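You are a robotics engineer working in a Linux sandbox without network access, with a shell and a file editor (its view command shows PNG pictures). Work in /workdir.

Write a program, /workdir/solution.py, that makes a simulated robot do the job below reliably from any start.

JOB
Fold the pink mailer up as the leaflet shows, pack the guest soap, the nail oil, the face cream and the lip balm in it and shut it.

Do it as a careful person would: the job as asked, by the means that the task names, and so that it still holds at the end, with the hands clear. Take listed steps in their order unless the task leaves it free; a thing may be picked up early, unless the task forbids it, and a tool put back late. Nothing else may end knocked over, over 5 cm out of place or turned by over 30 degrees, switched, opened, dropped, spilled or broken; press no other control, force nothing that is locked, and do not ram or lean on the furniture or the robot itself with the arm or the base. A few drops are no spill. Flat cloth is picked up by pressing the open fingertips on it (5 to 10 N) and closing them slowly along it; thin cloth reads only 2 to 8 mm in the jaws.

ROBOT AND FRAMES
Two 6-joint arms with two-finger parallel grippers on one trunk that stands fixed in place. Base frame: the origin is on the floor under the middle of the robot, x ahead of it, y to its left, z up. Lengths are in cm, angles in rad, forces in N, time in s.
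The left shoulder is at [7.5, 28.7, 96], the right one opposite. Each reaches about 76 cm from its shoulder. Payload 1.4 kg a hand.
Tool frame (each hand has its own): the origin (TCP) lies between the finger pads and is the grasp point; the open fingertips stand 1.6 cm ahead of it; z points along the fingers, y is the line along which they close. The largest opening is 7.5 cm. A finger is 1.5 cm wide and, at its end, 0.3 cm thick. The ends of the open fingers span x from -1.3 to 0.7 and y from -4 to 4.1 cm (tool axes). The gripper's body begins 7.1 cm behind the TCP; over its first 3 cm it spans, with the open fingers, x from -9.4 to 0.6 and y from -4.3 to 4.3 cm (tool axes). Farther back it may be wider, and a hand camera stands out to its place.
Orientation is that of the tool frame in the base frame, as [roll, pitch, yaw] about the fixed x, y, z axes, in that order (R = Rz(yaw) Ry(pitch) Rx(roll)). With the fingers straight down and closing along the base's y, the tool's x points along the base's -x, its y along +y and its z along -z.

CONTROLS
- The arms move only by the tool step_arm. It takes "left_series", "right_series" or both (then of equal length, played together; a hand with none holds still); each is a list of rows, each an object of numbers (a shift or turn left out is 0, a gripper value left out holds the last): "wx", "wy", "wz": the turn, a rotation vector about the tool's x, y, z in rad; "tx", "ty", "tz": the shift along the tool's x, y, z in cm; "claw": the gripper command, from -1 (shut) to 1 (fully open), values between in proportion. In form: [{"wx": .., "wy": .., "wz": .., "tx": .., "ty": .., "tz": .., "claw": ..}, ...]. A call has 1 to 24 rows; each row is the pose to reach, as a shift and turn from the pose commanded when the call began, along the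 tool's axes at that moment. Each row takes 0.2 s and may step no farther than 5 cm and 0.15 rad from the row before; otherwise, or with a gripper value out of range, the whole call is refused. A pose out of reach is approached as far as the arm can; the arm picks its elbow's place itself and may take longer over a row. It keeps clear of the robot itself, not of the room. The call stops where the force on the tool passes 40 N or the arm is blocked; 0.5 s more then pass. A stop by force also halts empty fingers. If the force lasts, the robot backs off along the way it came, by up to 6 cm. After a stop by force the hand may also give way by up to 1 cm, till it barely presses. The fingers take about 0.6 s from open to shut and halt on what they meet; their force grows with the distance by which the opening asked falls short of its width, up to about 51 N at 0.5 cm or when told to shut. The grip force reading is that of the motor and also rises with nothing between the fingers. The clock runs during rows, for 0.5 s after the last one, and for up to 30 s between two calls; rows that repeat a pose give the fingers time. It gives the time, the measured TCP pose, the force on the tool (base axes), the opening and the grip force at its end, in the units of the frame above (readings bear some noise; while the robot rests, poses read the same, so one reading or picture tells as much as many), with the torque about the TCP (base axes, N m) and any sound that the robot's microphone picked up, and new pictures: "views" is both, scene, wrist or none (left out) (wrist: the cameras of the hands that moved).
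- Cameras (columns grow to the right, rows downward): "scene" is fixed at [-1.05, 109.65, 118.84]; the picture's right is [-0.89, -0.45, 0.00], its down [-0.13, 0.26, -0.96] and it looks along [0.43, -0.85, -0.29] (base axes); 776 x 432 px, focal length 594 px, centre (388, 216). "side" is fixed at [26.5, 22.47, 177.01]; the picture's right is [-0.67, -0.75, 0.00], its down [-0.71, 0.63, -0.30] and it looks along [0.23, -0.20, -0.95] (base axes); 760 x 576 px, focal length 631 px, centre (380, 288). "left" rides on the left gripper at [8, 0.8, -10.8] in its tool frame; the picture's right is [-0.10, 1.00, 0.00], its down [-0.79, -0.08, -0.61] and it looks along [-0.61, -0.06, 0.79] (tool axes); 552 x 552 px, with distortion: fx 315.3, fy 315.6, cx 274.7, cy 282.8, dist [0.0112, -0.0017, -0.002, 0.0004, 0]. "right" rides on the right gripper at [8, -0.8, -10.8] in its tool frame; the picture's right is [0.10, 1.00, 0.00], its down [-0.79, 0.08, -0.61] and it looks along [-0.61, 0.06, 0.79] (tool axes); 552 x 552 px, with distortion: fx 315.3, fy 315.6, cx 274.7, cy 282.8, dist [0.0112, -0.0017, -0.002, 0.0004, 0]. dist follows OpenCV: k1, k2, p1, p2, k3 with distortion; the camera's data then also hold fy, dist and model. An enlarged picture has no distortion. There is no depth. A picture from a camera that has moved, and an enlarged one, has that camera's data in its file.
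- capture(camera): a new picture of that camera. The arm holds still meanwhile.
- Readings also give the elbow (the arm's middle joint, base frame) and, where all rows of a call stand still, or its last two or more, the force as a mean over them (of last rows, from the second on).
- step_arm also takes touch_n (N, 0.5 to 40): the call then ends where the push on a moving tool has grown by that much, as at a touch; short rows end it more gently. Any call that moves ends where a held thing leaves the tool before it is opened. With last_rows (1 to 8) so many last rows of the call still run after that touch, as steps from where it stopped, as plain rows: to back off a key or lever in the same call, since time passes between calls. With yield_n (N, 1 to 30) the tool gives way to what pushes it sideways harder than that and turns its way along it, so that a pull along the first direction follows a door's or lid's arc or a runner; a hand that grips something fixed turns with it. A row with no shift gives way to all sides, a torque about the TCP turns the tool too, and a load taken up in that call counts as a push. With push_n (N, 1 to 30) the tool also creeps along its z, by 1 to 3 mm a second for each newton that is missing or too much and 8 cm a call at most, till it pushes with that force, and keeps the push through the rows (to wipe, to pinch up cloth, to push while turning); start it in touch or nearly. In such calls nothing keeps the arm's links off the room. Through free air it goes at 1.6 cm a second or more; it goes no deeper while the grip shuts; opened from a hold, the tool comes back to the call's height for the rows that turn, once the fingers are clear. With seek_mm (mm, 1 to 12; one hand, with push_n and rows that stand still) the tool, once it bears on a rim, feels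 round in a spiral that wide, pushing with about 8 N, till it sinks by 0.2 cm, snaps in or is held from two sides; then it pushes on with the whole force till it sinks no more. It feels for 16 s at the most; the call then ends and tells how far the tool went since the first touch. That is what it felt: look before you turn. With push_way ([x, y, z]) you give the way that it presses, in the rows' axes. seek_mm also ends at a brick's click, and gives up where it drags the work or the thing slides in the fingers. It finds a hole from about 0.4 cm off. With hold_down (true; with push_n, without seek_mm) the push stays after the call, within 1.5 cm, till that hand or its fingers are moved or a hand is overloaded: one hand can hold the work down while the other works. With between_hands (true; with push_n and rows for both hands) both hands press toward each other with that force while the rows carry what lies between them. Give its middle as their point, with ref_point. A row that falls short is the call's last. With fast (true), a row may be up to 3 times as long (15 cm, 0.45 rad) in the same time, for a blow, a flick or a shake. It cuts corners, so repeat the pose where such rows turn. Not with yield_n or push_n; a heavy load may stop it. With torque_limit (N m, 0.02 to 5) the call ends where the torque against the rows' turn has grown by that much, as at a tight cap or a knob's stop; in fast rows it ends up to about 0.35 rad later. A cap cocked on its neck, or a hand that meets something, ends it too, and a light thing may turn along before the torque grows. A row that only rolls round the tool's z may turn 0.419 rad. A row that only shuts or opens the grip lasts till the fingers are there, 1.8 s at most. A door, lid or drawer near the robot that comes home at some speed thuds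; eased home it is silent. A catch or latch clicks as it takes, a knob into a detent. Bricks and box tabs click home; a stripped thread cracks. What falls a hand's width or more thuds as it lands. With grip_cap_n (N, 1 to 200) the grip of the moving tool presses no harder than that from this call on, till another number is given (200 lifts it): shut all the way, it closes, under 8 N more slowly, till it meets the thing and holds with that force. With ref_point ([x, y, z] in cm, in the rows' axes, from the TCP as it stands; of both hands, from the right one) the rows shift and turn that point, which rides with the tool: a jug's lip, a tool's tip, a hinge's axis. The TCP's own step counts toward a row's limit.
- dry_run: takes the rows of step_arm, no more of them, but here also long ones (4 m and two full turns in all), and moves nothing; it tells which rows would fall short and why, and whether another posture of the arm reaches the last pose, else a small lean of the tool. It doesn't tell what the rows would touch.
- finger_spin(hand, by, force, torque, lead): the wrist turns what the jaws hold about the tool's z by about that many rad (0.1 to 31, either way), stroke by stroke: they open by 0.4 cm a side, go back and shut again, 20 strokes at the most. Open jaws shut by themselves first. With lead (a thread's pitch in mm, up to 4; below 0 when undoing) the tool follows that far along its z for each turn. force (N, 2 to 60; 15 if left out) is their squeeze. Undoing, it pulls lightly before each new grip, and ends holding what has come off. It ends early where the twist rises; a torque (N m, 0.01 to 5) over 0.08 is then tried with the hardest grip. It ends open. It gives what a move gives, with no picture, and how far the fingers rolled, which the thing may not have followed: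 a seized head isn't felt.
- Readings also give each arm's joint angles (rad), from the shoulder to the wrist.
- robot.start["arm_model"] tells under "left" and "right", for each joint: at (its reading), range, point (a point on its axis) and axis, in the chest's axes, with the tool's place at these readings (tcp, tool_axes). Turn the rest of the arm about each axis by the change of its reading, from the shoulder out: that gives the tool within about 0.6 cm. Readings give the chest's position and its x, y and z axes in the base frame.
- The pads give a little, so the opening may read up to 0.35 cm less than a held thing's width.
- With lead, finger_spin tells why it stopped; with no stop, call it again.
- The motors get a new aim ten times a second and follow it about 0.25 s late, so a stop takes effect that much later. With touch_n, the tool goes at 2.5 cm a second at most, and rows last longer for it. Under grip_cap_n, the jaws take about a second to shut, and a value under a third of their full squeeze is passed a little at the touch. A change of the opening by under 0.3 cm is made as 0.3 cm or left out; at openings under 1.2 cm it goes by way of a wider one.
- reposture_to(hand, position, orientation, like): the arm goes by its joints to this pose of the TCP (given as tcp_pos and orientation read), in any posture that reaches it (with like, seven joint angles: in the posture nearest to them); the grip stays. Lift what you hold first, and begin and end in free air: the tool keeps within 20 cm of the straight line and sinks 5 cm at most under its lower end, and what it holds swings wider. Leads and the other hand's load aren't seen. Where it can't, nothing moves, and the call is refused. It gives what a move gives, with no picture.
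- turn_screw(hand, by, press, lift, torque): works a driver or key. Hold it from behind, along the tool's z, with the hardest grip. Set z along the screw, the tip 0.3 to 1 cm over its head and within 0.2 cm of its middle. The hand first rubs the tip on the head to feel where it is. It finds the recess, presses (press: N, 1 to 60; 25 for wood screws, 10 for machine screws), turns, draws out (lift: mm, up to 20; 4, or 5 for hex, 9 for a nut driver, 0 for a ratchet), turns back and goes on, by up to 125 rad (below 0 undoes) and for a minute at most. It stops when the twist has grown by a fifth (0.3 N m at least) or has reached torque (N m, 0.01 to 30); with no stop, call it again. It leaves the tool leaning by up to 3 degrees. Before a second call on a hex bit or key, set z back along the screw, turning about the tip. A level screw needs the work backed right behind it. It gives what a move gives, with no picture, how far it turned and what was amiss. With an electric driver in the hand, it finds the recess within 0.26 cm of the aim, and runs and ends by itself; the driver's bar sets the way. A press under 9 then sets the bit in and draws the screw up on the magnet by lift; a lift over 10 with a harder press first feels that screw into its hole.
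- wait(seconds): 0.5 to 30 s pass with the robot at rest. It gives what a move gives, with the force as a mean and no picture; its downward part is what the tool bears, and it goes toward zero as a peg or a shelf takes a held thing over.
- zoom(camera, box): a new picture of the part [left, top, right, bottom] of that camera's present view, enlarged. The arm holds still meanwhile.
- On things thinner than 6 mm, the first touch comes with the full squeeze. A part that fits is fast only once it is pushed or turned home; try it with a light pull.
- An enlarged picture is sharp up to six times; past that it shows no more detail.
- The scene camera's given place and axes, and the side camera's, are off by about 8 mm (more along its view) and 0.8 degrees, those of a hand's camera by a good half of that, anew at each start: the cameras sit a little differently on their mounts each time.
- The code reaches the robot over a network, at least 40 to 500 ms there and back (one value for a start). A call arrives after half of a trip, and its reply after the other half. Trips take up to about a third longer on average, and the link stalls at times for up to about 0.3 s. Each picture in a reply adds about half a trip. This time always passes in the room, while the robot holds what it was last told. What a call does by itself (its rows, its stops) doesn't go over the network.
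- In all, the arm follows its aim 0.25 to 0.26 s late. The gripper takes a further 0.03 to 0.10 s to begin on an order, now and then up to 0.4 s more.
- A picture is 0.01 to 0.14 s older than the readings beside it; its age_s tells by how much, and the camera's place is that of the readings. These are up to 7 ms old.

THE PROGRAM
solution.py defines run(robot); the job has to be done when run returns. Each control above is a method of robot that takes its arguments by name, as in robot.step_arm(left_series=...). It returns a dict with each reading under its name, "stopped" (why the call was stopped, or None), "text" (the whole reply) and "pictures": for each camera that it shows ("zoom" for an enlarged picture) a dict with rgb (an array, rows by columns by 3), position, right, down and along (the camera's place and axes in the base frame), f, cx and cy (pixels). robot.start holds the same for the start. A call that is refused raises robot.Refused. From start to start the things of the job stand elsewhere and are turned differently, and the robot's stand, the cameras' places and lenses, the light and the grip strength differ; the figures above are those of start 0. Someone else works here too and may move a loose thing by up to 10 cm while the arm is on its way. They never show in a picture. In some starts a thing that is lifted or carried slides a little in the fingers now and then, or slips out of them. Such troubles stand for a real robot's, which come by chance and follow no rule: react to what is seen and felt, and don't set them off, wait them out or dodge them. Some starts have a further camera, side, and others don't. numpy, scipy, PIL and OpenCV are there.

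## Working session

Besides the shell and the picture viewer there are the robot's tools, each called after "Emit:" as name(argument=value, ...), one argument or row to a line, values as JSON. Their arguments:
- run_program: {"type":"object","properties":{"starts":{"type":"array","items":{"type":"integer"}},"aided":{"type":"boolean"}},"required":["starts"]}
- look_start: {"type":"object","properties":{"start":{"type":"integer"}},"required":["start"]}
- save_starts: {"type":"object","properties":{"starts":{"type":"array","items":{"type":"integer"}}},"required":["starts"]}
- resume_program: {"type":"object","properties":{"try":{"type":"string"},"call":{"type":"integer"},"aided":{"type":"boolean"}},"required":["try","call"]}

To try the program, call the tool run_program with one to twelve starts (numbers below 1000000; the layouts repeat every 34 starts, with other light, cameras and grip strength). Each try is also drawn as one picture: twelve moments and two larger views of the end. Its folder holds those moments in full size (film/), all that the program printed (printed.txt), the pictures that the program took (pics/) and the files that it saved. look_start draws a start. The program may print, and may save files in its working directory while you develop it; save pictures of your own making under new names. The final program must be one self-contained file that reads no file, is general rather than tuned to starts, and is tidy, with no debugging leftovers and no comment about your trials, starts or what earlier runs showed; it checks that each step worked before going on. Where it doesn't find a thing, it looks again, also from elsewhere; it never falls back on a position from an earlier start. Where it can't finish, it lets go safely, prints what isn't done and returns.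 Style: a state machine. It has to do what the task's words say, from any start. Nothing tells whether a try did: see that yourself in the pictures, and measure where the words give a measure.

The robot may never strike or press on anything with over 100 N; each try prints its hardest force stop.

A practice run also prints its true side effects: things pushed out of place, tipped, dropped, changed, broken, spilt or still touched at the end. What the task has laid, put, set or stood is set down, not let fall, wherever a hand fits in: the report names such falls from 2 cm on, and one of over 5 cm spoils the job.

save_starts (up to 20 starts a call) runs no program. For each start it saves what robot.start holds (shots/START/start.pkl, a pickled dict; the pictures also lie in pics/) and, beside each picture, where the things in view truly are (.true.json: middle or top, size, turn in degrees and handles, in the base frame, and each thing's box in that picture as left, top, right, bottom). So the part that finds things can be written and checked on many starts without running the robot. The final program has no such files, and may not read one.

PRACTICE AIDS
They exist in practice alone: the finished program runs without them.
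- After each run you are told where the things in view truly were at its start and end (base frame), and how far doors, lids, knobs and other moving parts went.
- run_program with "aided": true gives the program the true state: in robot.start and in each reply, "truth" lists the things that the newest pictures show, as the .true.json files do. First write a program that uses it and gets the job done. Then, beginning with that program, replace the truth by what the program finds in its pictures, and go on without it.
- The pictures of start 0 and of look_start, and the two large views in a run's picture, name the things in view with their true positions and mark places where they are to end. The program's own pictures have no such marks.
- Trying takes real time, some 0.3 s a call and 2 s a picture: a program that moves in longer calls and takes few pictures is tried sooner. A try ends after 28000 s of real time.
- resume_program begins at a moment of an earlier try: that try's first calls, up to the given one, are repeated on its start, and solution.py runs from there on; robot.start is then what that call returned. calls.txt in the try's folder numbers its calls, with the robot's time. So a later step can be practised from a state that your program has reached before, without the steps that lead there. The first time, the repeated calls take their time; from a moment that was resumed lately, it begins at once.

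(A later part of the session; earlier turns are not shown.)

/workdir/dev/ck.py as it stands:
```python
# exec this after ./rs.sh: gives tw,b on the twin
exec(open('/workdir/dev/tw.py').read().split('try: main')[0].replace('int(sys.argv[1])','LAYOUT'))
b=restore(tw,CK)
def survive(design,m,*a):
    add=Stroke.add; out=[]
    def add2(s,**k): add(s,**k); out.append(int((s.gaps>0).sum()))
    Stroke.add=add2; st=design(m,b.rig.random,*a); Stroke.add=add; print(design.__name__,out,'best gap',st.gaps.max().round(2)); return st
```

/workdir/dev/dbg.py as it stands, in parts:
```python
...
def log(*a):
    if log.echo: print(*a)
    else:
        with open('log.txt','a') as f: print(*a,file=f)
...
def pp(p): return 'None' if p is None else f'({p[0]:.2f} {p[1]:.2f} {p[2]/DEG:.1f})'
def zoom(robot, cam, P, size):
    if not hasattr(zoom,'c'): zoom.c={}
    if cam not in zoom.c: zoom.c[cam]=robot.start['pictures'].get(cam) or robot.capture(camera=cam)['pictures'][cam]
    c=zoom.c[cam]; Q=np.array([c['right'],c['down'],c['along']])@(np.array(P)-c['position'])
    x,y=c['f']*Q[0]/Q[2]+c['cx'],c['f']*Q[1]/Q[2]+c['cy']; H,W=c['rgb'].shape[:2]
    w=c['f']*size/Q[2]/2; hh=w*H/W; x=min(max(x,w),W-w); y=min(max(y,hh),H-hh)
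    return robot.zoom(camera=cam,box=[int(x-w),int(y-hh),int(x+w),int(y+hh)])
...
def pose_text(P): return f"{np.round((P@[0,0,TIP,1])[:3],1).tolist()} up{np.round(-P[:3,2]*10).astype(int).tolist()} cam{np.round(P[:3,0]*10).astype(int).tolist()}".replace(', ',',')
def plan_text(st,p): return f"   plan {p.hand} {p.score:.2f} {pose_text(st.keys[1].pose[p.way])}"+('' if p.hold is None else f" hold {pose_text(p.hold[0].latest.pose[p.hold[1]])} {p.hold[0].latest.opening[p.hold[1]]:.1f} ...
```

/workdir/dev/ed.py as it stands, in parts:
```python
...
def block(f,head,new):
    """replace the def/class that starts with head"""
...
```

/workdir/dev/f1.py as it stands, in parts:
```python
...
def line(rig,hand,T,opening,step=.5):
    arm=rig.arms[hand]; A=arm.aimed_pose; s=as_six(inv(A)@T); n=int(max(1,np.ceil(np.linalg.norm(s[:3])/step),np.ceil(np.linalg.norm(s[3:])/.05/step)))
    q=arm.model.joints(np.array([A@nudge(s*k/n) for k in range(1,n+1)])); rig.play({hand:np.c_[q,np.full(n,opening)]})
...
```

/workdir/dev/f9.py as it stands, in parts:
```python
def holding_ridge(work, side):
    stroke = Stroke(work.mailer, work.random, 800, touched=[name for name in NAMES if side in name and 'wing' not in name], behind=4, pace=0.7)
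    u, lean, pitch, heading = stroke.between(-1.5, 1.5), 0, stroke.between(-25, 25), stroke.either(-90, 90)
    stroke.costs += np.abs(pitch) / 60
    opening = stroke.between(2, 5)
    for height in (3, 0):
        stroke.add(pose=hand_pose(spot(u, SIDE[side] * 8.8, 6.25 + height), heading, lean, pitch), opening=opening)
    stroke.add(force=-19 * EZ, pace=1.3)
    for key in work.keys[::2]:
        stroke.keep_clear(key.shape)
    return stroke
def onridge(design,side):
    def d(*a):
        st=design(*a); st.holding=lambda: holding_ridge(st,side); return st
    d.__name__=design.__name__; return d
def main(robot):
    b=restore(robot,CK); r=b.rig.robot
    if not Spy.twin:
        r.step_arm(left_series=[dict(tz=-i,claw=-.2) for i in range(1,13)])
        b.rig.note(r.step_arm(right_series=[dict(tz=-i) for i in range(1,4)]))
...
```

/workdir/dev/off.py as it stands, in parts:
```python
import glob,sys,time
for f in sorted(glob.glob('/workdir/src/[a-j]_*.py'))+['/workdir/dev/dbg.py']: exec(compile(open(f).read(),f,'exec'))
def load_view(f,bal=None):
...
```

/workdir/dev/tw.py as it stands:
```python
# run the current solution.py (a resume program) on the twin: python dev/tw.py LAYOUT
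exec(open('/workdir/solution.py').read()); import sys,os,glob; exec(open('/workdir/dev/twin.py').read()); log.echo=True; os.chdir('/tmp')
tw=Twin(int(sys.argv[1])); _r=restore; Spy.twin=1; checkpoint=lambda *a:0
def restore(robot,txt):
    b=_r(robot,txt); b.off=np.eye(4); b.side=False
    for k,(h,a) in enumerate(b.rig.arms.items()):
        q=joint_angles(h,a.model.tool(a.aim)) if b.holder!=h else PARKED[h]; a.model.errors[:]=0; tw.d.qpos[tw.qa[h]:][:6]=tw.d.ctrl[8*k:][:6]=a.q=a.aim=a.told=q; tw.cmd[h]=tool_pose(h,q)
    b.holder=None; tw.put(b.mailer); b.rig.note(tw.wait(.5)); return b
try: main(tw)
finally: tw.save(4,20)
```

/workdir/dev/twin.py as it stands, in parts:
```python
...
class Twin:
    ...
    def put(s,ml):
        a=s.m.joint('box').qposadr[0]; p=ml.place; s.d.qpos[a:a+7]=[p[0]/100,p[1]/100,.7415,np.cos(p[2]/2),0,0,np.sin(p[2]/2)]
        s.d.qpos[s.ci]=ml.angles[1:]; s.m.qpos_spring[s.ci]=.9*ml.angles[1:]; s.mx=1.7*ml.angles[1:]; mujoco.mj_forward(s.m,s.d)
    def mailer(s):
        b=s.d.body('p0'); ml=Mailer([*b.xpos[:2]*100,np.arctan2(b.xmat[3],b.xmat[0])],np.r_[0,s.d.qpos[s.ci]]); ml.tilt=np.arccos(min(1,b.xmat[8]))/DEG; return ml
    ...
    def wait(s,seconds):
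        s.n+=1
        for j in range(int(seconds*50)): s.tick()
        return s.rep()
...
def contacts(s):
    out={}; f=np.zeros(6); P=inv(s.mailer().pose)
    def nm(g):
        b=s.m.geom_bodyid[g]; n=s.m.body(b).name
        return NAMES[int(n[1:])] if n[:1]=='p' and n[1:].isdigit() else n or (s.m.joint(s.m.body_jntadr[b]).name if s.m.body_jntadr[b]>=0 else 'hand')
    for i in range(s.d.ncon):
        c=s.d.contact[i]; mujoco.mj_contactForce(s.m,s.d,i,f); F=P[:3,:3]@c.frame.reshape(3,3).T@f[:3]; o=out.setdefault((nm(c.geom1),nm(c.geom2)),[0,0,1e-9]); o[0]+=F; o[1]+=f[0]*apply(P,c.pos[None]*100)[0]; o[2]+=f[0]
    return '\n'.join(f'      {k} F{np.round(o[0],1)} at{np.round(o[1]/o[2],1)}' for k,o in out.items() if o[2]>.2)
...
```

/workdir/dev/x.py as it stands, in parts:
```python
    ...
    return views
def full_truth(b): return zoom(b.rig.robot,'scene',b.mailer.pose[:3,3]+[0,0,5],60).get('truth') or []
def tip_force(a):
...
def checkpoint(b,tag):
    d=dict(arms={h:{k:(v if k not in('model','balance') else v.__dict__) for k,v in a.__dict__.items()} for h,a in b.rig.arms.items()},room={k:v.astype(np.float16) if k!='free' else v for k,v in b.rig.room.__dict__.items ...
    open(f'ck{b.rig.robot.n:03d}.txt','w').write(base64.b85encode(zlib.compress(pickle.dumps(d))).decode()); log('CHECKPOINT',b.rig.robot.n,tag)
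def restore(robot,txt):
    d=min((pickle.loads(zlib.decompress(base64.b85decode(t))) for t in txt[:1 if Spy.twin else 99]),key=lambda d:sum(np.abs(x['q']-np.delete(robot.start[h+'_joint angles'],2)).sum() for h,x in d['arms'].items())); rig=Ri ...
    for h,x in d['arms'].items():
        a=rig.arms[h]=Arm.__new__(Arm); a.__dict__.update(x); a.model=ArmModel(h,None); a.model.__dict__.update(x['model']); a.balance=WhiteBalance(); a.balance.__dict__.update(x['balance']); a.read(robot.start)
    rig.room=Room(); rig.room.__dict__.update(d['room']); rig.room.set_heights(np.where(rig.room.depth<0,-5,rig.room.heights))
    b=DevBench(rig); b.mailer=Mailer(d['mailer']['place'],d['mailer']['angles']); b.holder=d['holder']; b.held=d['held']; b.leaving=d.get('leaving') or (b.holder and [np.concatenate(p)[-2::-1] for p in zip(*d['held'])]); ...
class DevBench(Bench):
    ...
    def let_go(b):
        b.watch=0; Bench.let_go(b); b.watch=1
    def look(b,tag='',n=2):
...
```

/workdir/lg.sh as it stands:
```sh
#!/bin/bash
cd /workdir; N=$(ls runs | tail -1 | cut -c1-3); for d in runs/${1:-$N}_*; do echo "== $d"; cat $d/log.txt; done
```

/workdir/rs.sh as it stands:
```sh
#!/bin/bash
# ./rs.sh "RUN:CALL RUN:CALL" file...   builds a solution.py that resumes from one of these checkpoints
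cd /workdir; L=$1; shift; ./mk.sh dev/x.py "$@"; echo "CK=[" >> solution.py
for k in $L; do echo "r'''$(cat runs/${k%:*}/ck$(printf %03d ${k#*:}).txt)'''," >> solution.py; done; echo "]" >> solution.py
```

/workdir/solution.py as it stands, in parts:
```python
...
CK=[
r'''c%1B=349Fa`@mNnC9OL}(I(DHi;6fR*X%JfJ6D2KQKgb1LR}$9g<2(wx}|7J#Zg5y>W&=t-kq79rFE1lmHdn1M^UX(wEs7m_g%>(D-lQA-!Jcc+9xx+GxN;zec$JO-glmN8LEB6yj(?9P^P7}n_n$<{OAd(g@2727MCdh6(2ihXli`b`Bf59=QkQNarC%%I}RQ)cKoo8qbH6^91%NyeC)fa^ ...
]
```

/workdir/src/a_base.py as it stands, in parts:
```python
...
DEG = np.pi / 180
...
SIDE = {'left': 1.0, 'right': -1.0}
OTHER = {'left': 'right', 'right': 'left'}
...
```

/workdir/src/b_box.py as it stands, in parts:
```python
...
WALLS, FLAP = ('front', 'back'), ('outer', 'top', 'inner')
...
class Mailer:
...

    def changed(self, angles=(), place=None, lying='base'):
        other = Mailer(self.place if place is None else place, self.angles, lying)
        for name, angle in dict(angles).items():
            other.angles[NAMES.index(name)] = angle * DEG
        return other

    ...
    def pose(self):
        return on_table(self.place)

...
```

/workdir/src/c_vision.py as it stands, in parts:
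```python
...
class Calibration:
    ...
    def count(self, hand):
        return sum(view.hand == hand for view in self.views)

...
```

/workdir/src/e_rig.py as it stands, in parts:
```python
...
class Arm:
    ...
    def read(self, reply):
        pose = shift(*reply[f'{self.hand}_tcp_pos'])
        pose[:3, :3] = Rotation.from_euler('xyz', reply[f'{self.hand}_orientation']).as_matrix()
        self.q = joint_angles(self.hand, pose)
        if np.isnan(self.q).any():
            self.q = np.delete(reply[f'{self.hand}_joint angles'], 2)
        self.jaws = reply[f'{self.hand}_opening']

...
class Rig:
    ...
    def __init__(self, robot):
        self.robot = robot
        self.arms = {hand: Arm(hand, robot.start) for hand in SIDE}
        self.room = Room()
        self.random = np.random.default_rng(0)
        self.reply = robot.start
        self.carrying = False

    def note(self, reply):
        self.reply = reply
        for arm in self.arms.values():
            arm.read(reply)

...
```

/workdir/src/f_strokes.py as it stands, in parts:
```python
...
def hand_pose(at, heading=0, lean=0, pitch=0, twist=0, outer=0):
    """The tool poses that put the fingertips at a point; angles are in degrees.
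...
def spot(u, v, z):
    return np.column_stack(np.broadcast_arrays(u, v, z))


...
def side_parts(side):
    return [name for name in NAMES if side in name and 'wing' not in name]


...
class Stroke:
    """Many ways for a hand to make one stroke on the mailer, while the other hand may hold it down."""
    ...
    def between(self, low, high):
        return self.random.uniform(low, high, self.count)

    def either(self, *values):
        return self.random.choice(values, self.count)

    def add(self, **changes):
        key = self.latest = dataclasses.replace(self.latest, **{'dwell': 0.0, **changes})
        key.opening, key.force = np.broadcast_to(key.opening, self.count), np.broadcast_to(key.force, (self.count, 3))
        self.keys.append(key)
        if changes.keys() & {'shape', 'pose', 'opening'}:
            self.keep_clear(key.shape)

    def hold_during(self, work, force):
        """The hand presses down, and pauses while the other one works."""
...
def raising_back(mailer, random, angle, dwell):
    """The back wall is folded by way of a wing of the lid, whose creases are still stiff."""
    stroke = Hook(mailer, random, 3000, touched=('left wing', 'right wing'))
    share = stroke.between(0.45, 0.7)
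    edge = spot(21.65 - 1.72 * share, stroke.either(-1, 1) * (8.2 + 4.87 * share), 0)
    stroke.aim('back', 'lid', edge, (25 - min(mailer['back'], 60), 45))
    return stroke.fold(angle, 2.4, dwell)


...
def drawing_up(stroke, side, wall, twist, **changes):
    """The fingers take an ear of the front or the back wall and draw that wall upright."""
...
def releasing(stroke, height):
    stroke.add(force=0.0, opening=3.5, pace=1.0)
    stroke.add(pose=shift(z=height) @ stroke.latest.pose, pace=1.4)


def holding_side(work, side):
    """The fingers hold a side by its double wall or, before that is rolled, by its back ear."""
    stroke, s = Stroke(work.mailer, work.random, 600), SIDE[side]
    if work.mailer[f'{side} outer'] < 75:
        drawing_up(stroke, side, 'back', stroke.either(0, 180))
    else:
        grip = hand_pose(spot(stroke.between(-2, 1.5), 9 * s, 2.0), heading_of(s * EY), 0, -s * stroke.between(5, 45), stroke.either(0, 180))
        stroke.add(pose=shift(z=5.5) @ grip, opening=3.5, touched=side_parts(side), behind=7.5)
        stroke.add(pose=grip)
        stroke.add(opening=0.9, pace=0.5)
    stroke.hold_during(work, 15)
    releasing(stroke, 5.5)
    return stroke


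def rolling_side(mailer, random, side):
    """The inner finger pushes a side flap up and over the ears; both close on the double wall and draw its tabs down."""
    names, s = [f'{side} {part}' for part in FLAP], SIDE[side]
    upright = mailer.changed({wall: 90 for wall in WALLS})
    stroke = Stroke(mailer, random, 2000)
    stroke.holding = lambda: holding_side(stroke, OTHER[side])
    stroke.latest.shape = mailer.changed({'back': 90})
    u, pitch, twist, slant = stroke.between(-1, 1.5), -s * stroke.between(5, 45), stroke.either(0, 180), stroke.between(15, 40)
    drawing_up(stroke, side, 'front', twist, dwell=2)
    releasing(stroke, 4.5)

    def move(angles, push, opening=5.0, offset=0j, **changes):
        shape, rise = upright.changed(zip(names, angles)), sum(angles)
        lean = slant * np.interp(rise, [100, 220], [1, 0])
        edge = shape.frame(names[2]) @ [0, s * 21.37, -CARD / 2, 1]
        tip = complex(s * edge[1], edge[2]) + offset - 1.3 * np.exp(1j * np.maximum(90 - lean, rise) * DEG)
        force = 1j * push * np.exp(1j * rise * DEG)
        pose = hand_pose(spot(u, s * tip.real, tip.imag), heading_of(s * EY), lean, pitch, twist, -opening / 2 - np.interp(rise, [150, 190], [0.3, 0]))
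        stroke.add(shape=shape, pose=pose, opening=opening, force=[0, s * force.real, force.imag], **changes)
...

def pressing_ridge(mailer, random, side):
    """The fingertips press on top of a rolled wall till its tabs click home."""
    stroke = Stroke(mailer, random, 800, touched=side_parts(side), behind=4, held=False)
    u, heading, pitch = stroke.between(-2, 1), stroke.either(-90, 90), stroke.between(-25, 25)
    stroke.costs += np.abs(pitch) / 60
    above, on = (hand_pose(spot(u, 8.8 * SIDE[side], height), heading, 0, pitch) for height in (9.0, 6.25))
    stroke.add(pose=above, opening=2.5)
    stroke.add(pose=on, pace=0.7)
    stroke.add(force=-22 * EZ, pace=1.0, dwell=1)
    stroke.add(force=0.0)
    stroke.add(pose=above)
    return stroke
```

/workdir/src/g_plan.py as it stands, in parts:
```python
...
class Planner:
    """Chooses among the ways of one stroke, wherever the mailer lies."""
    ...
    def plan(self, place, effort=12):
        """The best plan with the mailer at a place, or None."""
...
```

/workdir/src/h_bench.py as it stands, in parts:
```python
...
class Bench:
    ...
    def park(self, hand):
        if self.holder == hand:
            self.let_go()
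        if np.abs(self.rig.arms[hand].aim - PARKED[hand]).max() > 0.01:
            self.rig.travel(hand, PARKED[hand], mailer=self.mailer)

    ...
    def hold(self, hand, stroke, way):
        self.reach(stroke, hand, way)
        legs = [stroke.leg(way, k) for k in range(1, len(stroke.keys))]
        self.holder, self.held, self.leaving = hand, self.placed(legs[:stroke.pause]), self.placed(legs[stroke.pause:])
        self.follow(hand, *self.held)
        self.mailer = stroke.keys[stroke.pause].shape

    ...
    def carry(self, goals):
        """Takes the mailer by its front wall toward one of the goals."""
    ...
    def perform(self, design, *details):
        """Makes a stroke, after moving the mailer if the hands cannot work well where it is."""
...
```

```bash
cd /workdir && cat > /tmp/a.py <<'E'
LAYOUT=18; exec(open('/workdir/dev/ck.py').read())
t=tw.tick; n=[0]
def tick():
    t(); n[0]+=1; m=tw.mailer()
    if 12.1<tw.d.time<14.5 and n[0]%5==0: print(round(tw.d.time,2),pp(m.place),round(m['front']),round(m['back']),round(m.tilt,1),(tw.d.body('p0').xpos[2]*100).round(2),tw.d.ncon)
tw.tick=tick
b.carry([np.array([46.14,15.67,-7.6*DEG])])
print(tw.m.body_mass[tw.m.body('p0').id:][:17].sum(),tw.m.jnt_stiffness[tw.cj][:3],tw.m.dof_frictionloss[tw.m.jnt_dofadr[tw.cj]][:3],tw.m.dof_damping[tw.m.jnt_dofadr[tw.cj]][:3],tw.m.qpos_spring[tw.ci][:3]/DEG)
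E
timeout 300 python /tmp/a.py | cut -c1-150
```

```text
12.1 (34.95 23.98 -8.7) 74 68 0.0 74.15 44
12.2 (34.95 23.98 -8.7) 74 68 0.0 74.15 44
12.3 (34.95 23.98 -8.7) 74 68 0.0 74.15 44
      5 r (34.95 23.98 -8.7) front=74 back=68 lfe=85 lbe=81 lo=26 lw=14 rfe=84 rbe=85 ro=28 err [ 0.  -0.  -0.1] F [-0.1 -0.1  0.3] jaw 0.28
12.4 (34.95 23.98 -8.7) 74 68 0.0 74.15 44
12.5 (34.94 23.98 -8.7) 74 68 0.2 74.17 39
12.6 (34.93 23.97 -8.7) 73 68 1.1 74.26 35
12.7 (34.95 23.95 -8.4) 73 67 1.7 74.33 37
12.8 (35.06 23.79 -8.1) 73 66 1.8 74.33 34
12.9 (35.47 23.46 -7.9) 73 65 1.5 74.3 43
13.0 (36.10 23.03 -7.9) 73 64 1.3 74.29 34
13.1 (36.76 22.56 -8.0) 73 62 1.3 74.29 34
13.2 (37.35 22.13 -8.0) 73 61 1.4 74.29 34
13.3 (37.87 21.75 -7.9) 73 60 1.5 74.29 44
13.4 (38.37 21.38 -7.8) 73 59 1.4 74.29 34
13.5 (38.89 20.99 -7.7) 73 58 1.3 74.29 34
13.6 (39.42 20.59 -7.7) 73 57 1.3 74.29 34
13.7 (39.97 20.19 -7.7) 73 56 1.3 74.29 34
13.8 (40.51 19.79 -7.6) 73 56 1.4 74.29 34
13.9 (41.04 19.40 -7.6) 73 55 1.3 74.29 34
14.0 (41.58 19.01 -7.5) 73 54 1.3 74.29 34
14.1 (42.12 18.59 -7.5) 73 54 1.4 74.29 34
14.2 (42.68 18.19 -7.4) 73 53 1.4 74.29 37
14.3 (43.24 17.78 -7.5) 73 53 1.4 74.3 34
14.4 (43.79 17.37 -7.3) 73 53 1.4 74.29 34
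      7 r (46.04 15.72 -7.4) front=73 back=52 lfe=85 lbe=81 lo=25 lw=14 rfe=84 rbe=85 ro=26 err [-0.  -0.  -0.1] F [ 0.  -0.2  0.4] jaw 0.28
      9 r (46.03 15.72 -7.4) front=73 back=53 lfe=85 lbe=81 lo=25 lw=14 rfe=84 rbe=85 ro=26 err [-0.   0.1  0. ] F [ 0.  -0.2  0.2] jaw 3.5
      11 r (46.03 15.72 -7.4) front=73 back=53 lfe=85 lbe=81 lo=25 lw=14 rfe=84 rbe=85 ro=26 err [0.  0.  0.1] F [ 0.1  0.1 -0.3] jaw 3.5
0.04994099123262322 [0.11 0.11 0.5 ] [0.02 0.02 0.02] [0.01 0.01 0.01] [66.87 63.09 -0.63]
```

```bash
cd /workdir && sed -i 's/s.mx=1.7\*ml.angles\[1:\]; /s.mx=1.7*ml.angles[1:]; s.m.qpos_spring[s.ci[1]]=80*DEG if ml["back"]>60 else .9*ml.angles[2]; /' dev/twin.py; cat > /tmp/a.py <<'E'
LAYOUT=18; exec(open('/workdir/dev/ck.py').read())
for h in SIDE: b.park(h)
b.mailer=b.mailer.changed(place=np.array([44,15,-10*DEG])); tw.put(b.mailer); tw.wait(1); b.mailer=tw.mailer()
t=tw.tick; n=[0]; last=[b.mailer.place]
def tick():
    t(); n[0]+=1; m=tw.mailer()
    if n[0]%5==0 and (np.abs((m.place-last[0])*[1,1,20]).max()>.5 or m.tilt>3):
        last[0]=m.place; print(round(tw.d.time,2),pp(m.place),round(m['front']),round(m['back']),round(m.tilt,1)); contacts(tw)
tw.tick=tick
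st=rolling_side(b.mailer,b.rig.random,'left'); p=Planner(b.rig,st).plan(b.mailer.place); print(plan_text(st,p)); b.hold(OTHER[p.hand],*p.hold)
E
timeout 300 python /tmp/a.py | cut -c1-150 | head -40
```

```text
   plan left -0.41 [-2.8,9.4,3.9] up[-7,0,7] cam[-7,-1,-7] hold [1.8,-9.0,8.6] up[-8,0,6] cam[-6,0,-8] 3.5
12.2 (44.64 15.17 -11.6) 72 75 0.2
12.3 (44.52 14.58 -10.4) 72 78 0.2
12.5 (44.28 14.19 -8.9) 70 84 0.1
13.5 (44.39 14.54 -10.3) 69 92 2.2
      5 r (44.46 14.47 -11.1) front=69 back=92 lfe=78 lbe=73 lw=14 rfe=78 rbe=89 ro=25 err [ 0.3 -0.5 -0.2] F [ -1.3  -0.  -12.6] jaw 0.25
```

Emit:
resume_program(
  try="037_start18",
  call=284,
  aided=true,
)

```text
start 18: the program ran to its end; ended at 773 s after 50 calls; force stops 0; side effects: none; picture: runs/043_start18/film.png
truly, at the start (base frame, cm): pink mailer middle [33.6, 25.7, 74.1], turned -81.0 degrees; guest soap middle [31.3, -7.9, 75.6], turned 0.0 degrees; pink mailer inside top [34.0, 25.8, 74.3], turned -81.0 degrees; nail oil middle [39.7, -17.9, 75.8], turned 0.0 degrees; face cream middle [40.0, -7.9, 75.9], turned 0.0 degrees; lip balm middle [31.0, -17.9, 75.4], turned 0.0 degrees; pink mailer right outer wall middle [35.5, 13.6, 74.1], turned to -0.0 degrees (shut 90.0, open 0.0); pink mailer right wall top middle [36.1, 10.4, 74.1], turned to 0.0 degrees (shut 90.0, open 0.0); pink mailer right back ear middle [43.7, 15.7, 74.1], turned to 0.0 degrees (shut 90.0, open 0.0); pink mailer right front ear middle [27.1, 13.0, 74.1], turned to -0.0 degrees (shut 90.0, open 0.0); pink mailer back wall middle [42.1, 27.1, 74.1], turned to -0.0 degrees (shut 90.0, open 0.0); pink mailer front wall middle [25.2, 24.4, 74.1], turned to 0.0 degrees (shut 90.0, open 0.0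); gift goods board middle [35.5, -12.9, 74.3], turned 0.0 degrees; pink mailer right inner wall middle [36.6, 7.3, 74.1], turned to 0.0 degrees (shut 90.0, open 0.0); pink mailer right lid wing middle [52.1, 18.2, 74.1], turned to 0.0 degrees (shut 90.0, open 0.0); pink mailer lid middle [50.3, 28.4, 74.1], turned to -0.0 degrees (shut 90.0, open 0.0)
truly, at the end (base frame, cm): pink mailer middle [47.0, 15.6, 74.1], turned -99.0 degrees; guest soap middle [31.3, -7.9, 75.6], turned 0.0 degrees; pink mailer inside top [47.4, 15.6, 74.3], turned -99.0 degrees; nail oil middle [39.7, -17.9, 75.8], turned 0.0 degrees; face cream middle [40.0, -7.9, 75.9], turned 0.0 degrees; lip balm middle [31.0, -17.9, 75.4], turned 0.0 degrees; pink mailer left front ear middle [44.9, 25.3, 77.2], turned to 84.5 degrees (shut 90.0, open 0.0); pink mailer left lid wing middle [55.3, 24.7, 85.5], turned to 14.1 degrees (shut 90.0, open 0.0); pink mailer left inner wall middle [49.7, 33.0, 78.5], turned to 0.6 degrees (shut 90.0, open 0.0); pink mailer left wall top middle [49.2, 30.2, 77.0], turned to 0.4 degrees (shut 90.0, open 0.0); pink mailer left outer wall middle [48.8, 27.4, 75.5], turned to 27.7 degrees (shut 90.0, open 0.0); pink mailer left back ear middle [52.0, 24.4, 77.2], turned to 80.8 degrees (shut 90.0, open 0.0); pink mailer front wall middle [41.0, 16.5, 77.0], turned to 82.6 degrees (shut 90.0, open 0.0); pink mailer lid middle [54.2, 14.5, 85.3], turned to -1.2 degrees (shut 90.0, open 0.0); pink mailer tuck flap middle [55.5, 14.3, 93.2], turned to 0.1 degrees (shut 90.0, open 0.0); pink mailer back wall middle [53.0, 14.7, 77.0], turned to 82.0 degrees (shut 90.0, open 0.0)
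truly, parts that move: pink mailer right outer wall turns from 90 (shut) to 0 (open) degrees: -0 at the start, -0 to 29.3 on the way, 22.5 at the end; pink mailer right wall top turns from 90 (shut) to 0 (open) degrees: 0 at the start, 0 to 1.2 on the way, 1.2 at the end; pink mailer right back ear turns from 90 (shut) to 0 (open) degrees: 0 at the start, 0 to 91.9 on the way, 85.7 at the end; pink mailer right front ear turns from 90 (shut) to 0 (open) degrees: -0 at the start, -0 to 87 on the way, 83.5 at the end; pink mailer back wall turns from 90 (shut) to 0 (open) degrees: -0 at the start, -0 to 92.4 on the way, 82 at the end; pink mailer front wall turns from 90 (shut) to 0 (open) degrees: 0 at the start, 0 to 90.5 on the way, 82.6 at the end; pink mailer right inner wall turns from 90 (shut) to 0 (open) degrees: 0 at the start, 0 to 0.6 on the way, 0.5 at the end; pink mailer right lid wing turns from 90 (shut) to 0 (open) degrees: 0 at the start, 0 to 0 on the way, -0 at the end
```

```bash
cd /workdir; ./lg.sh | grep -v 'track\|CHECK\|  fit' | sed 's/ lw=1.//' | cut -c1-190
```

```text
== runs/043_start18
      6 r (35.70 24.48 -8.0) front=74 back=70 lfe=85 rfe=84 rbe=85 ro=29 err [ 0.  -0.  -0.2] F [-0.3 -0.8  1.1] jaw 0.23
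      8 r (46.79 16.59 -7.2) front=75 back=70 lfe=85 rfe=84 rbe=85 ro=29 err [-0.2  0.2 -0.4] F [ 0.1 -0.4  0.9] jaw 0.23
      10 r (46.80 16.56 -7.5) front=75 back=70 lfe=85 rfe=84 rbe=85 ro=29 err [-0.1  0.  -0.5] F [-0.4 -0.9  1.8] jaw 3.52
      12 r (46.80 16.56 -7.5) front=75 back=70 lfe=85 rfe=84 rbe=85 ro=29 err [-0.  -0.2 -0.5] F [-0.3 -0.3  0.9] jaw 3.52
668s  true (45.95 15.97 -8.1) front=75 back=70 lfe=85 rfe=84 rbe=85 ro=29 | est lbe=83 lo=26 lt=3 
   plan left -0.38 [-2.8,9.3,3.9] up[-7,0,7] cam[-7,-1,-7] hold [1.8,-9.0,8.6] up[-8,0,6] cam[-6,0,-8] 3.5 call 17
      20 r (47.00 16.78 -8.0) front=75 back=92 rfe=84 rbe=90 ro=29 err [-0.2 -0.2 -0.8] F [ -0.1  -0.2 -14.9] jaw 0.21
      23 l (47.00 16.77 -8.0) lfe=89 lbe=88 lo=25 rfe=86 rbe=90 ro=19 err [-0.2  0.1 -0.1] F [-0.7  0.  -3.9] jaw 0.21
      27 l (47.49 15.12 -8.5) back=92 lt=10 li=10 lw=20 rfe=85 rbe=92 ro=22 err [1.1 4.5 0.1] F [ 0.4 -8.4 -1.8] jaw 4.9
TROUBLE the left hand has lost the card
706s  true (46.62 15.00 -9.0) front=82 back=83 rfe=85 rbe=86 ro=23 | est lfe=85 lbe=84 lo=91 lt=22 
TROUBLE the hands cannot get at the mailer
738s  true (46.62 15.00 -9.0) front=82 back=83 lfe=85 rfe=85 rbe=86 ro=23 | est lbe=84 lo=92 lt=21 
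   plan left -0.00 [0.3,8.8,6.3] up[0,0,10] cam[0,-10,0] call 35
      39 l (47.30 15.64 -7.5) front=88 back=83 lfe=84 lbe=81 lo=31 err [-1.   0.4 -2.1] F [ -1.3   0.1 -15.3] jaw 2.32
TROUBLE the left hand has lost the card
760s  true (46.43 15.04 -8.1) front=83 back=82 lfe=84 lbe=81 lo=31 | est rfe=86 rbe=86 ro=22 
   plan left -0.00 [-0.3,-8.8,6.3] up[0,0,10] cam[0,10,0] call 43
      46 l (47.00 15.63 -8.6) front=90 back=83 rfe=82 rbe=86 ro=17 err [-0.7 -0.3 -2.1] F [ -1.1   0.6 -16.5] jaw 2.42
TROUBLE the left hand has lost the card
773s  true (46.13 15.03 -9.2) front=83 back=82 rfe=84 rbe=86 ro=22 | est lfe=84 lbe=80 lo=29 
```

```bash
cd /workdir
cat > /tmp/e.py <<'E'
import sys; sys.path.insert(0,'dev'); from ed import *
sub('f',"before that is rolled, by its back ear","before that is rolled, by its front ear")
sub('f',"""    if work.mailer[f'{side} outer'] < 75:
        drawing_up(stroke, side, 'back', stroke.either(0, 180))""","""    if not work.mailer.rolled(side):
        drawing_up(stroke, side, 'front', stroke.either(0, 180))""")
sub('f',"    stroke.latest.shape = mailer.changed({'back': 90})\n","")
sub('f',"    upright = mailer.changed({wall: 90 for wall in WALLS})\n    stroke = Stroke(mailer, random, 2000)","    upright = mailer.changed({'front': 90, 'back': max(mailer['back'], 85)})\n    stroke = Stroke(mailer, random, 2000)")
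sub('f',"    drawing_up(stroke, side, 'front', twist, dwell=2)\n    releasing(stroke, 4.5)\n","""    if not mailer.rolled(OTHER[side]):
        stroke.latest.shape = mailer.changed({'front': 92})
        drawing_up(stroke, side, 'back', twist, dwell=2)
        releasing(stroke, 4.5)
""")
sub('b',"    def changed(self","""    def rolled(self, side):
        return self[f'{side} outer'] > 80 and sum(self[f'{side} {part}'] for part in FLAP) > 258

    def changed(self""")
block('f','def pressing_ridge','''
def holding_ridge(work, side):
    """The fingertips press on top of a rolled wall."""
    stroke = Stroke(work.mailer, work.random, 800, touched=side_parts(side), behind=4, pace=0.7)
    u, heading, pitch = stroke.between(-2, 1), stroke.either(-90, 90), stroke.between(-25, 25)
    stroke.costs += np.abs(pitch) / 60
    for height in (9.0, 6.25):
        stroke.add(pose=hand_pose(spot(u, 8.8 * SIDE[side], height), heading, 0, pitch), opening=3.0)
    stroke.hold_during(work, 20)
    stroke.add(pose=stroke.keys[0].pose)
    return stroke


def seating(mailer, random, side, wall):
    """A wall is pushed upright, so that its ears let the rolled side sink till its tabs click home."""
    stroke = (raising_front if wall == 'front' else raising_back)(mailer, random, 95, 4)
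    stroke.holding = lambda: holding_ridge(stroke, side)
    return stroke
''')
sub('f',"""    edge = spot(21.65 - 1.72 * share, stroke.either(-1, 1) * (8.2 + 4.87 * share), 0)
""","""    sides = [s for side, s in SIDE.items() if mailer[f'{side} wing'] > mailer[f'{OTHER[side]} wing'] - 7 or mailer.rolled(side)]
    edge = spot(21.65 - 1.72 * share, stroke.either(*sides) * (8.2 + 4.87 * share), 0)
""")
sub('f','whose creases are still stiff."""','whose creases are still stiff; one wing is kept flat."""')
sub('e',"        self.carrying = False\n","        self.carrying, self.clicks = False, 0\n")
sub('e',"        self.reply = reply\n","        self.reply = reply\n        self.clicks += sum(line.count('click') for line in reply['text'].splitlines() if line.startswith('heard'))\n")
sub('dev/x.py',"rig.carrying=False","rig.carrying=False; rig.clicks=d.get('clicks',0)")
sub('dev/x.py',"off=b.off,","off=b.off,clicks=b.rig.clicks,")
sub('dev/x.py',"def full_truth(b): return zoom(b.rig.robot,'scene',b.mailer.pose[:3,3]+[0,0,5],60).get('truth') or []",
"def full_truth(b): return sum((zoom(b.rig.robot,c,b.mailer.pose[:3,3]+[0,0,5],60).get('truth') or [] for c in ['scene','side'][:1+b.side]),[])")
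sub('dev/dbg.py',"p.hold[0].latest.pose[p.hold[1]])} {p.hold[0].latest.opening[p.hold[1]]:.1f}","p.hold[0].keys[p.hold[0].pause].pose[p.hold[1]])}")
E
python /tmp/e.py; cat > dev/f7.py <<'E'
def main(robot):
    b=restore(robot,CK)
    for s in [(rolling_side,'left'),(rolling_side,'right'),(seating,'left','back'),(seating,'right','front')]:
        if b.rig.clicks>=4: break
        log('--',s[0].__name__,s[1:]); b.perform(*s); b.let_go(); b.look(n=1)
E
./rs.sh "037_start18:284" dev/f7.py; timeout 500 python dev/tw.py 18 2>&1 | grep -v 'CHECK\|  fit' | cut -c1-150 | grep -v '^      ' | tail -14
```

```text
-- rolling_side ('left',)
22s  true (42.21 15.43 -6.0) front=73 back=73 lfe=85 lbe=81 lo=25 lw=14 rfe=84 rbe=85 ro=26 | est  
   plan left -0.32 [3.0,9.6,4.1] up[-5,1,8] cam[-8,1,-5] hold [-1.8,-9.0,2.9] up[-5,0,9] cam[-9,0,-5] call 16
Traceback (most recent call last):
  File "/workdir/dev/tw.py", line 9, in <module>
    try: main(tw)
  File "<string>", line 1837, in main
  File "<string>", line 1706, in perform
  File "<string>", line 1799, in make
  File "<string>", line 1571, in make
  File "<string>", line 1591, in play
  File "<string>", line 1605, in lag
Trouble: the left hand has lost the card
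```

```bash
cd /workdir && grep -n "forcerange\|<option" dev/twin.py | cut -c1-420; timeout 500 python dev/tw.py 18 2>&1 | grep '^      ' | cut -c1-150 | tail -3
```

```text
22:        act+=''.join(f'<position joint="{h}{j}" kp="{KP[j]}"/>' for j in range(6))+''.join(f'<position joint="{h}f{sg}" kp="20000" forcerange="-50 50"/>' for sg in (1,-1))
44:    return f'''<mujoco><compiler angle="radian"/><option timestep=".002" integrator="implicitfast" cone="elliptic" impratio="10"/><default><geom solref=".004 1" solimp=".98 .999 .0005"/></default><asset>{asset}</asset><worldbody>
      19 r (43.08 15.91 -1.8) front=72 back=77 lfe=76 lbe=73 lo=24 lw=13 rfe=87 rbe=77 ro=25 err [-0.5  0.1  0.5] F [  1.8   0.  -16.1] jaw 0.27
      22 l (43.09 15.90 -1.9) front=76 back=80 lfe=76 lbe=52 lo=16 lw=13 rfe=86 rbe=77 ro=25 err [1.6 3.1 2.6] F [  7.3  -4.3 -14.5] jaw 0
         ~~~~^^^^
```

Emit:
resume_program(
  try="037_start18",
  call=284,
  aided=true,
)

```text
start 18: the program ran to its end; ended at 751 s after 65 calls; force stops 0; side effects: none; picture: runs/044_start18/film.png
truly, at the start (base frame, cm): pink mailer middle [33.6, 25.7, 74.1], turned -81.0 degrees; guest soap middle [31.3, -7.9, 75.6], turned 0.0 degrees; pink mailer inside top [34.0, 25.8, 74.3], turned -81.0 degrees; nail oil middle [39.7, -17.9, 75.8], turned 0.0 degrees; face cream middle [40.0, -7.9, 75.9], turned 0.0 degrees; lip balm middle [31.0, -17.9, 75.4], turned 0.0 degrees; pink mailer right outer wall middle [35.5, 13.6, 74.1], turned to -0.0 degrees (shut 90.0, open 0.0); pink mailer right wall top middle [36.1, 10.4, 74.1], turned to 0.0 degrees (shut 90.0, open 0.0); pink mailer right back ear middle [43.7, 15.7, 74.1], turned to 0.0 degrees (shut 90.0, open 0.0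); pink mailer right front ear middle [27.1, 13.0, 74.1], turned to -0.0 degrees (shut 90.0, open 0.0); pink mailer back wall middle [42.1, 27.1, 74.1], turned to -0.0 degrees (shut 90.0, open 0.0); pink mailer front wall middle [25.2, 24.4, 74.1], turned to 0.0 degrees (shut 90.0, open 0.0); gift goods board middle [35.5, -12.9, 74.3], turned 0.0 degrees; pink mailer right inner wall middle [36.6, 7.3, 74.1], turned to 0.0 degrees (shut 90.0, open 0.0); pink mailer right lid wing middle [52.1, 18.2, 74.1], turned to 0.0 degrees (shut 90.0, open 0.0); pink mailer lid middle [50.3, 28.4, 74.1], turned to -0.0 degrees (shut 90.0, open 0.0)
truly, at the end (base frame, cm): pink mailer middle [42.7, 10.2, 74.1], turned -93.0 degrees; guest soap middle [31.3, -7.9, 75.6], turned 0.0 degrees; pink mailer inside top [43.1, 10.2, 74.3], turned -93.0 degrees; nail oil middle [39.7, -17.9, 75.8], turned 0.0 degrees; face cream middle [40.0, -7.9, 75.9], turned 0.0 degrees; lip balm middle [31.0, -17.9, 75.4], turned 0.0 degrees; pink mailer front wall middle [36.2, 10.6, 76.9], turned to 72.3 degrees (shut 90.0, open 0.0); pink mailer right front ear middle [38.1, 1.3, 77.5], turned to 84.6 degrees (shut 90.0, open 0.0); pink mailer left inner wall middle [43.6, 25.6, 78.5], turned to 69.3 degrees (shut 90.0, open 0.0); pink mailer left front ear middle [39.1, 20.4, 77.5], turned to 68.9 degrees (shut 90.0, open 0.0); pink mailer left wall top middle [43.6, 25.5, 75.5], turned to 12.5 degrees (shut 90.0, open 0.0); pink mailer left outer wall middle [43.5, 22.4, 74.8], turned to 11.9 degrees (shut 90.0, open 0.0); pink mailer right outer wall middle [42.0, -1.7, 75.4], turned to 25.0 degrees (shut 90.0, open 0.0); pink mailer left back ear middle [47.1, 19.8, 77.3], turned to 71.6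 degrees (shut 90.0, open 0.0); pink mailer right back ear middle [45.9, 0.8, 77.3], turned to 85.4 degrees (shut 90.0, open 0.0); pink mailer left lid wing middle [50.5, 20.1, 85.4], turned to 14.0 degrees (shut 90.0, open 0.0)
truly, parts that move: pink mailer right outer wall turns from 90 (shut) to 0 (open) degrees: -0 at the start, -0 to 29.3 on the way, 25 at the end; pink mailer right wall top turns from 90 (shut) to 0 (open) degrees: 0 at the start, 0 to 1.2 on the way, 0.8 at the end; pink mailer right back ear turns from 90 (shut) to 0 (open) degrees: 0 at the start, 0 to 87.2 on the way, 85.4 at the end; pink mailer right front ear turns from 90 (shut) to 0 (open) degrees: -0 at the start, -0 to 89.6 on the way, 84.6 at the end; pink mailer back wall turns from 90 (shut) to 0 (open) degrees: -0 at the start, -0 to 82 on the way, 80.7 at the end; pink mailer front wall turns from 90 (shut) to 0 (open) degrees: 0 at the start, 0 to 92.4 on the way, 72.3 at the end; pink mailer right inner wall turns from 90 (shut) to 0 (open) degrees: 0 at the start, 0 to 0.6 on the way, 0.5 at the end; pink mailer right lid wing turns from 90 (shut) to 0 (open) degrees: 0 at the start, 0 to 0 on the way, -0 at the end
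an.hand, plan.way)
    ~~~~~~~~~^^^^^^^^^^^^^^^^^^^^^^^^^^^^^
  File "solution.py", line 1591, in play
    lag = self.lag(hand, poses[-1], forces[-1])
  File "solution.py", line 1605, in lag
    raise Trouble(f'the {hand} hand has lost the card')
<run_path>.Trouble: the right hand has lost the card
```

```bash
cd /workdir; ./lg.sh | grep -v 'track\|CHECK\|  fit' | sed 's/ lw=1.//' | cut -c1-190 | tail -n +7
```

```text
668s  true (42.00 15.59 -6.4) front=75 back=69 lfe=85 rfe=84 rbe=85 ro=29 | est lbe=81 lo=27 lt=4 
   plan left -0.36 [3.3,9.6,4.3] up[-5,1,9] cam[-9,1,-5] hold [-1.8,-9.0,2.9] up[-5,0,9] cam[-9,0,-5] call 19
      22 r (42.84 16.42 -5.3) front=92 back=69 lfe=85 rfe=89 rbe=85 ro=29 err [-0.3 -0.1 -0.5] F [ -0.5  -0.5 -13.6] jaw 0.21
      25 l (42.87 16.40 -5.8) lfe=87 lbe=90 lo=22 rfe=89 rbe=87 ro=26 err [-0.1  0.1 -0.1] F [-0.1  0.1 -4.4] jaw 0.21
      29 l (42.87 16.33 -5.9) lfe=90 lo=90 lt=17 li=13 rfe=89 rbe=86 ro=26 err [ 0.2  0.1 -0. ] F [-0.8 -1.2 -0.1] jaw 4.99
      31 l (42.87 16.33 -5.9) lfe=90 lbe=90 lo=90 lt=42 li=14 rfe=90 rbe=86 ro=26 err [0.3 0.1 0.1] F [-0.8 -0.9 -0.6] jaw 5.01
      33 l (42.87 16.33 -5.9) lfe=90 lbe=90 lo=90 lt=56 li=27 rfe=90 rbe=86 ro=26 err [0.4 0.2 0.2] F [-0.5 -0.3 -1.9] jaw 5.01
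      35 l (42.87 16.33 -5.9) lfe=90 lbe=91 lo=90 lt=60 li=44 rfe=90 rbe=86 ro=26 err [0.5 0.1 0.6] F [ 1.   0.8 -4.3] jaw 5.01
      37 l (42.87 16.33 -5.9) lfe=93 lbe=91 lo=91 lt=61 li=73 rfe=90 rbe=86 ro=26 err [0.6 0.3 0.4] F [-0.9  1.4 -1.6] jaw 5.01
      39 l (42.87 16.33 -5.9) lfe=93 lbe=91 lo=91 lt=63 li=88 rfe=90 rbe=86 ro=26 err [0.7 0.2 0.5] F [-1.1  2.1 -0.9] jaw 5.01
      41 l (42.87 16.33 -5.9) lfe=92 lbe=91 lo=90 lt=63 li=102 rfe=90 rbe=86 ro=26 err [0.7 0.4 0.3] F [-0.9  1.9 -0.3] jaw 2.83
      44 l (42.97 16.40 -5.2) lfe=90 lbe=90 lo=90 lt=62 li=118 rfe=89 rbe=86 ro=26 err [0.7 0.4 0.4] F [-0.5 -0.7 -0.6] jaw 0.92
      46 l (42.90 16.40 -4.9) lfe=90 lbe=90 lo=90 lt=61 li=118 rfe=88 rbe=86 ro=26 err [-0.7  0.3 -1.4] F [-5.1 -0.6 -7.5] jaw 0.94
      49 l (42.73 16.50 -4.0) lfe=90 lbe=90 lo=90 lt=61 li=119 rfe=88 rbe=86 ro=26 err [-1.2  0.4 -1.7] F [-4.3 -1.   7.7] jaw 0.92
      51 l (42.70 16.50 -3.7) lfe=88 lbe=82 lo=52 lt=34 li=70 rfe=87 rbe=86 ro=26 err [-0.2 -0.5 -0.2] F [-0.1  1.5  0.4] jaw 3.98
722s  true (41.84 15.95 -4.3) lfe=86 lbe=82 lo=52 lt=34 li=70 rfe=85 rbe=86 ro=26 | est front=87 back=83 
-- rolling_side ('right',)
   plan right -0.57 [2.3,-9.3,3.6] up[-6,0,8] cam[-8,-1,-6] hold [-1.8,9.0,2.9] up[-5,0,9] cam[-9,0,-5] call 56
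      60 l (42.60 10.20 -3.1) front=72 back=81 lfe=69 lbe=72 li=91 rfe=85 err [-0.8  0.1 -1. ] F [-3.6 -0.3 -7.6] jaw 0.21
      63 r (42.60 10.20 -3.1) front=72 back=81 lfe=69 lbe=72 li=91 rfe=85 rbe=85 ro=25 err [-1.8 -1.7 -2.6] F [ 1.   0.2 -1.4] jaw 0.0
Traceback (most recent call last):
  File "solution.py", line 1831, in run
    try: main(robot)
         ~~~~^^^^^^^
  File "solution.py", line 1837, in main
    log('--',s[0].__name__,s[1:]); b.perform(*s); b.let_go(); b.look(n=1)
                                   ~~~~~~~~~^^^^
  File "solution.py", line 1706, in perform
    return self.make(stroke, plan)
           ~~~~~~~~~^^^^^^^^^^^^^^
  File "solution.py", line 1799, in make
    log(plan_text(st,p),'call',b.rig.robot.n); Bench.make(b,st,p)
                                               ~~~~~~~~~~^^^^^^^^
  File "solution.py", line 1571, in make
    self.play(stroke, plan.hand, plan.way)
    ~~~~~~~~~^^^^^^^^^^^^^^^^^^^^^^^^^^^^^
  File "solution.py", line 1591, in play
    lag = self.lag(hand, poses[-1], forces[-1])
  File "solution.py", line 1605, in lag
    raise Trouble(f'the {hand} hand has lost the card')
<run_path>.Trouble: the right hand has lost the card
```

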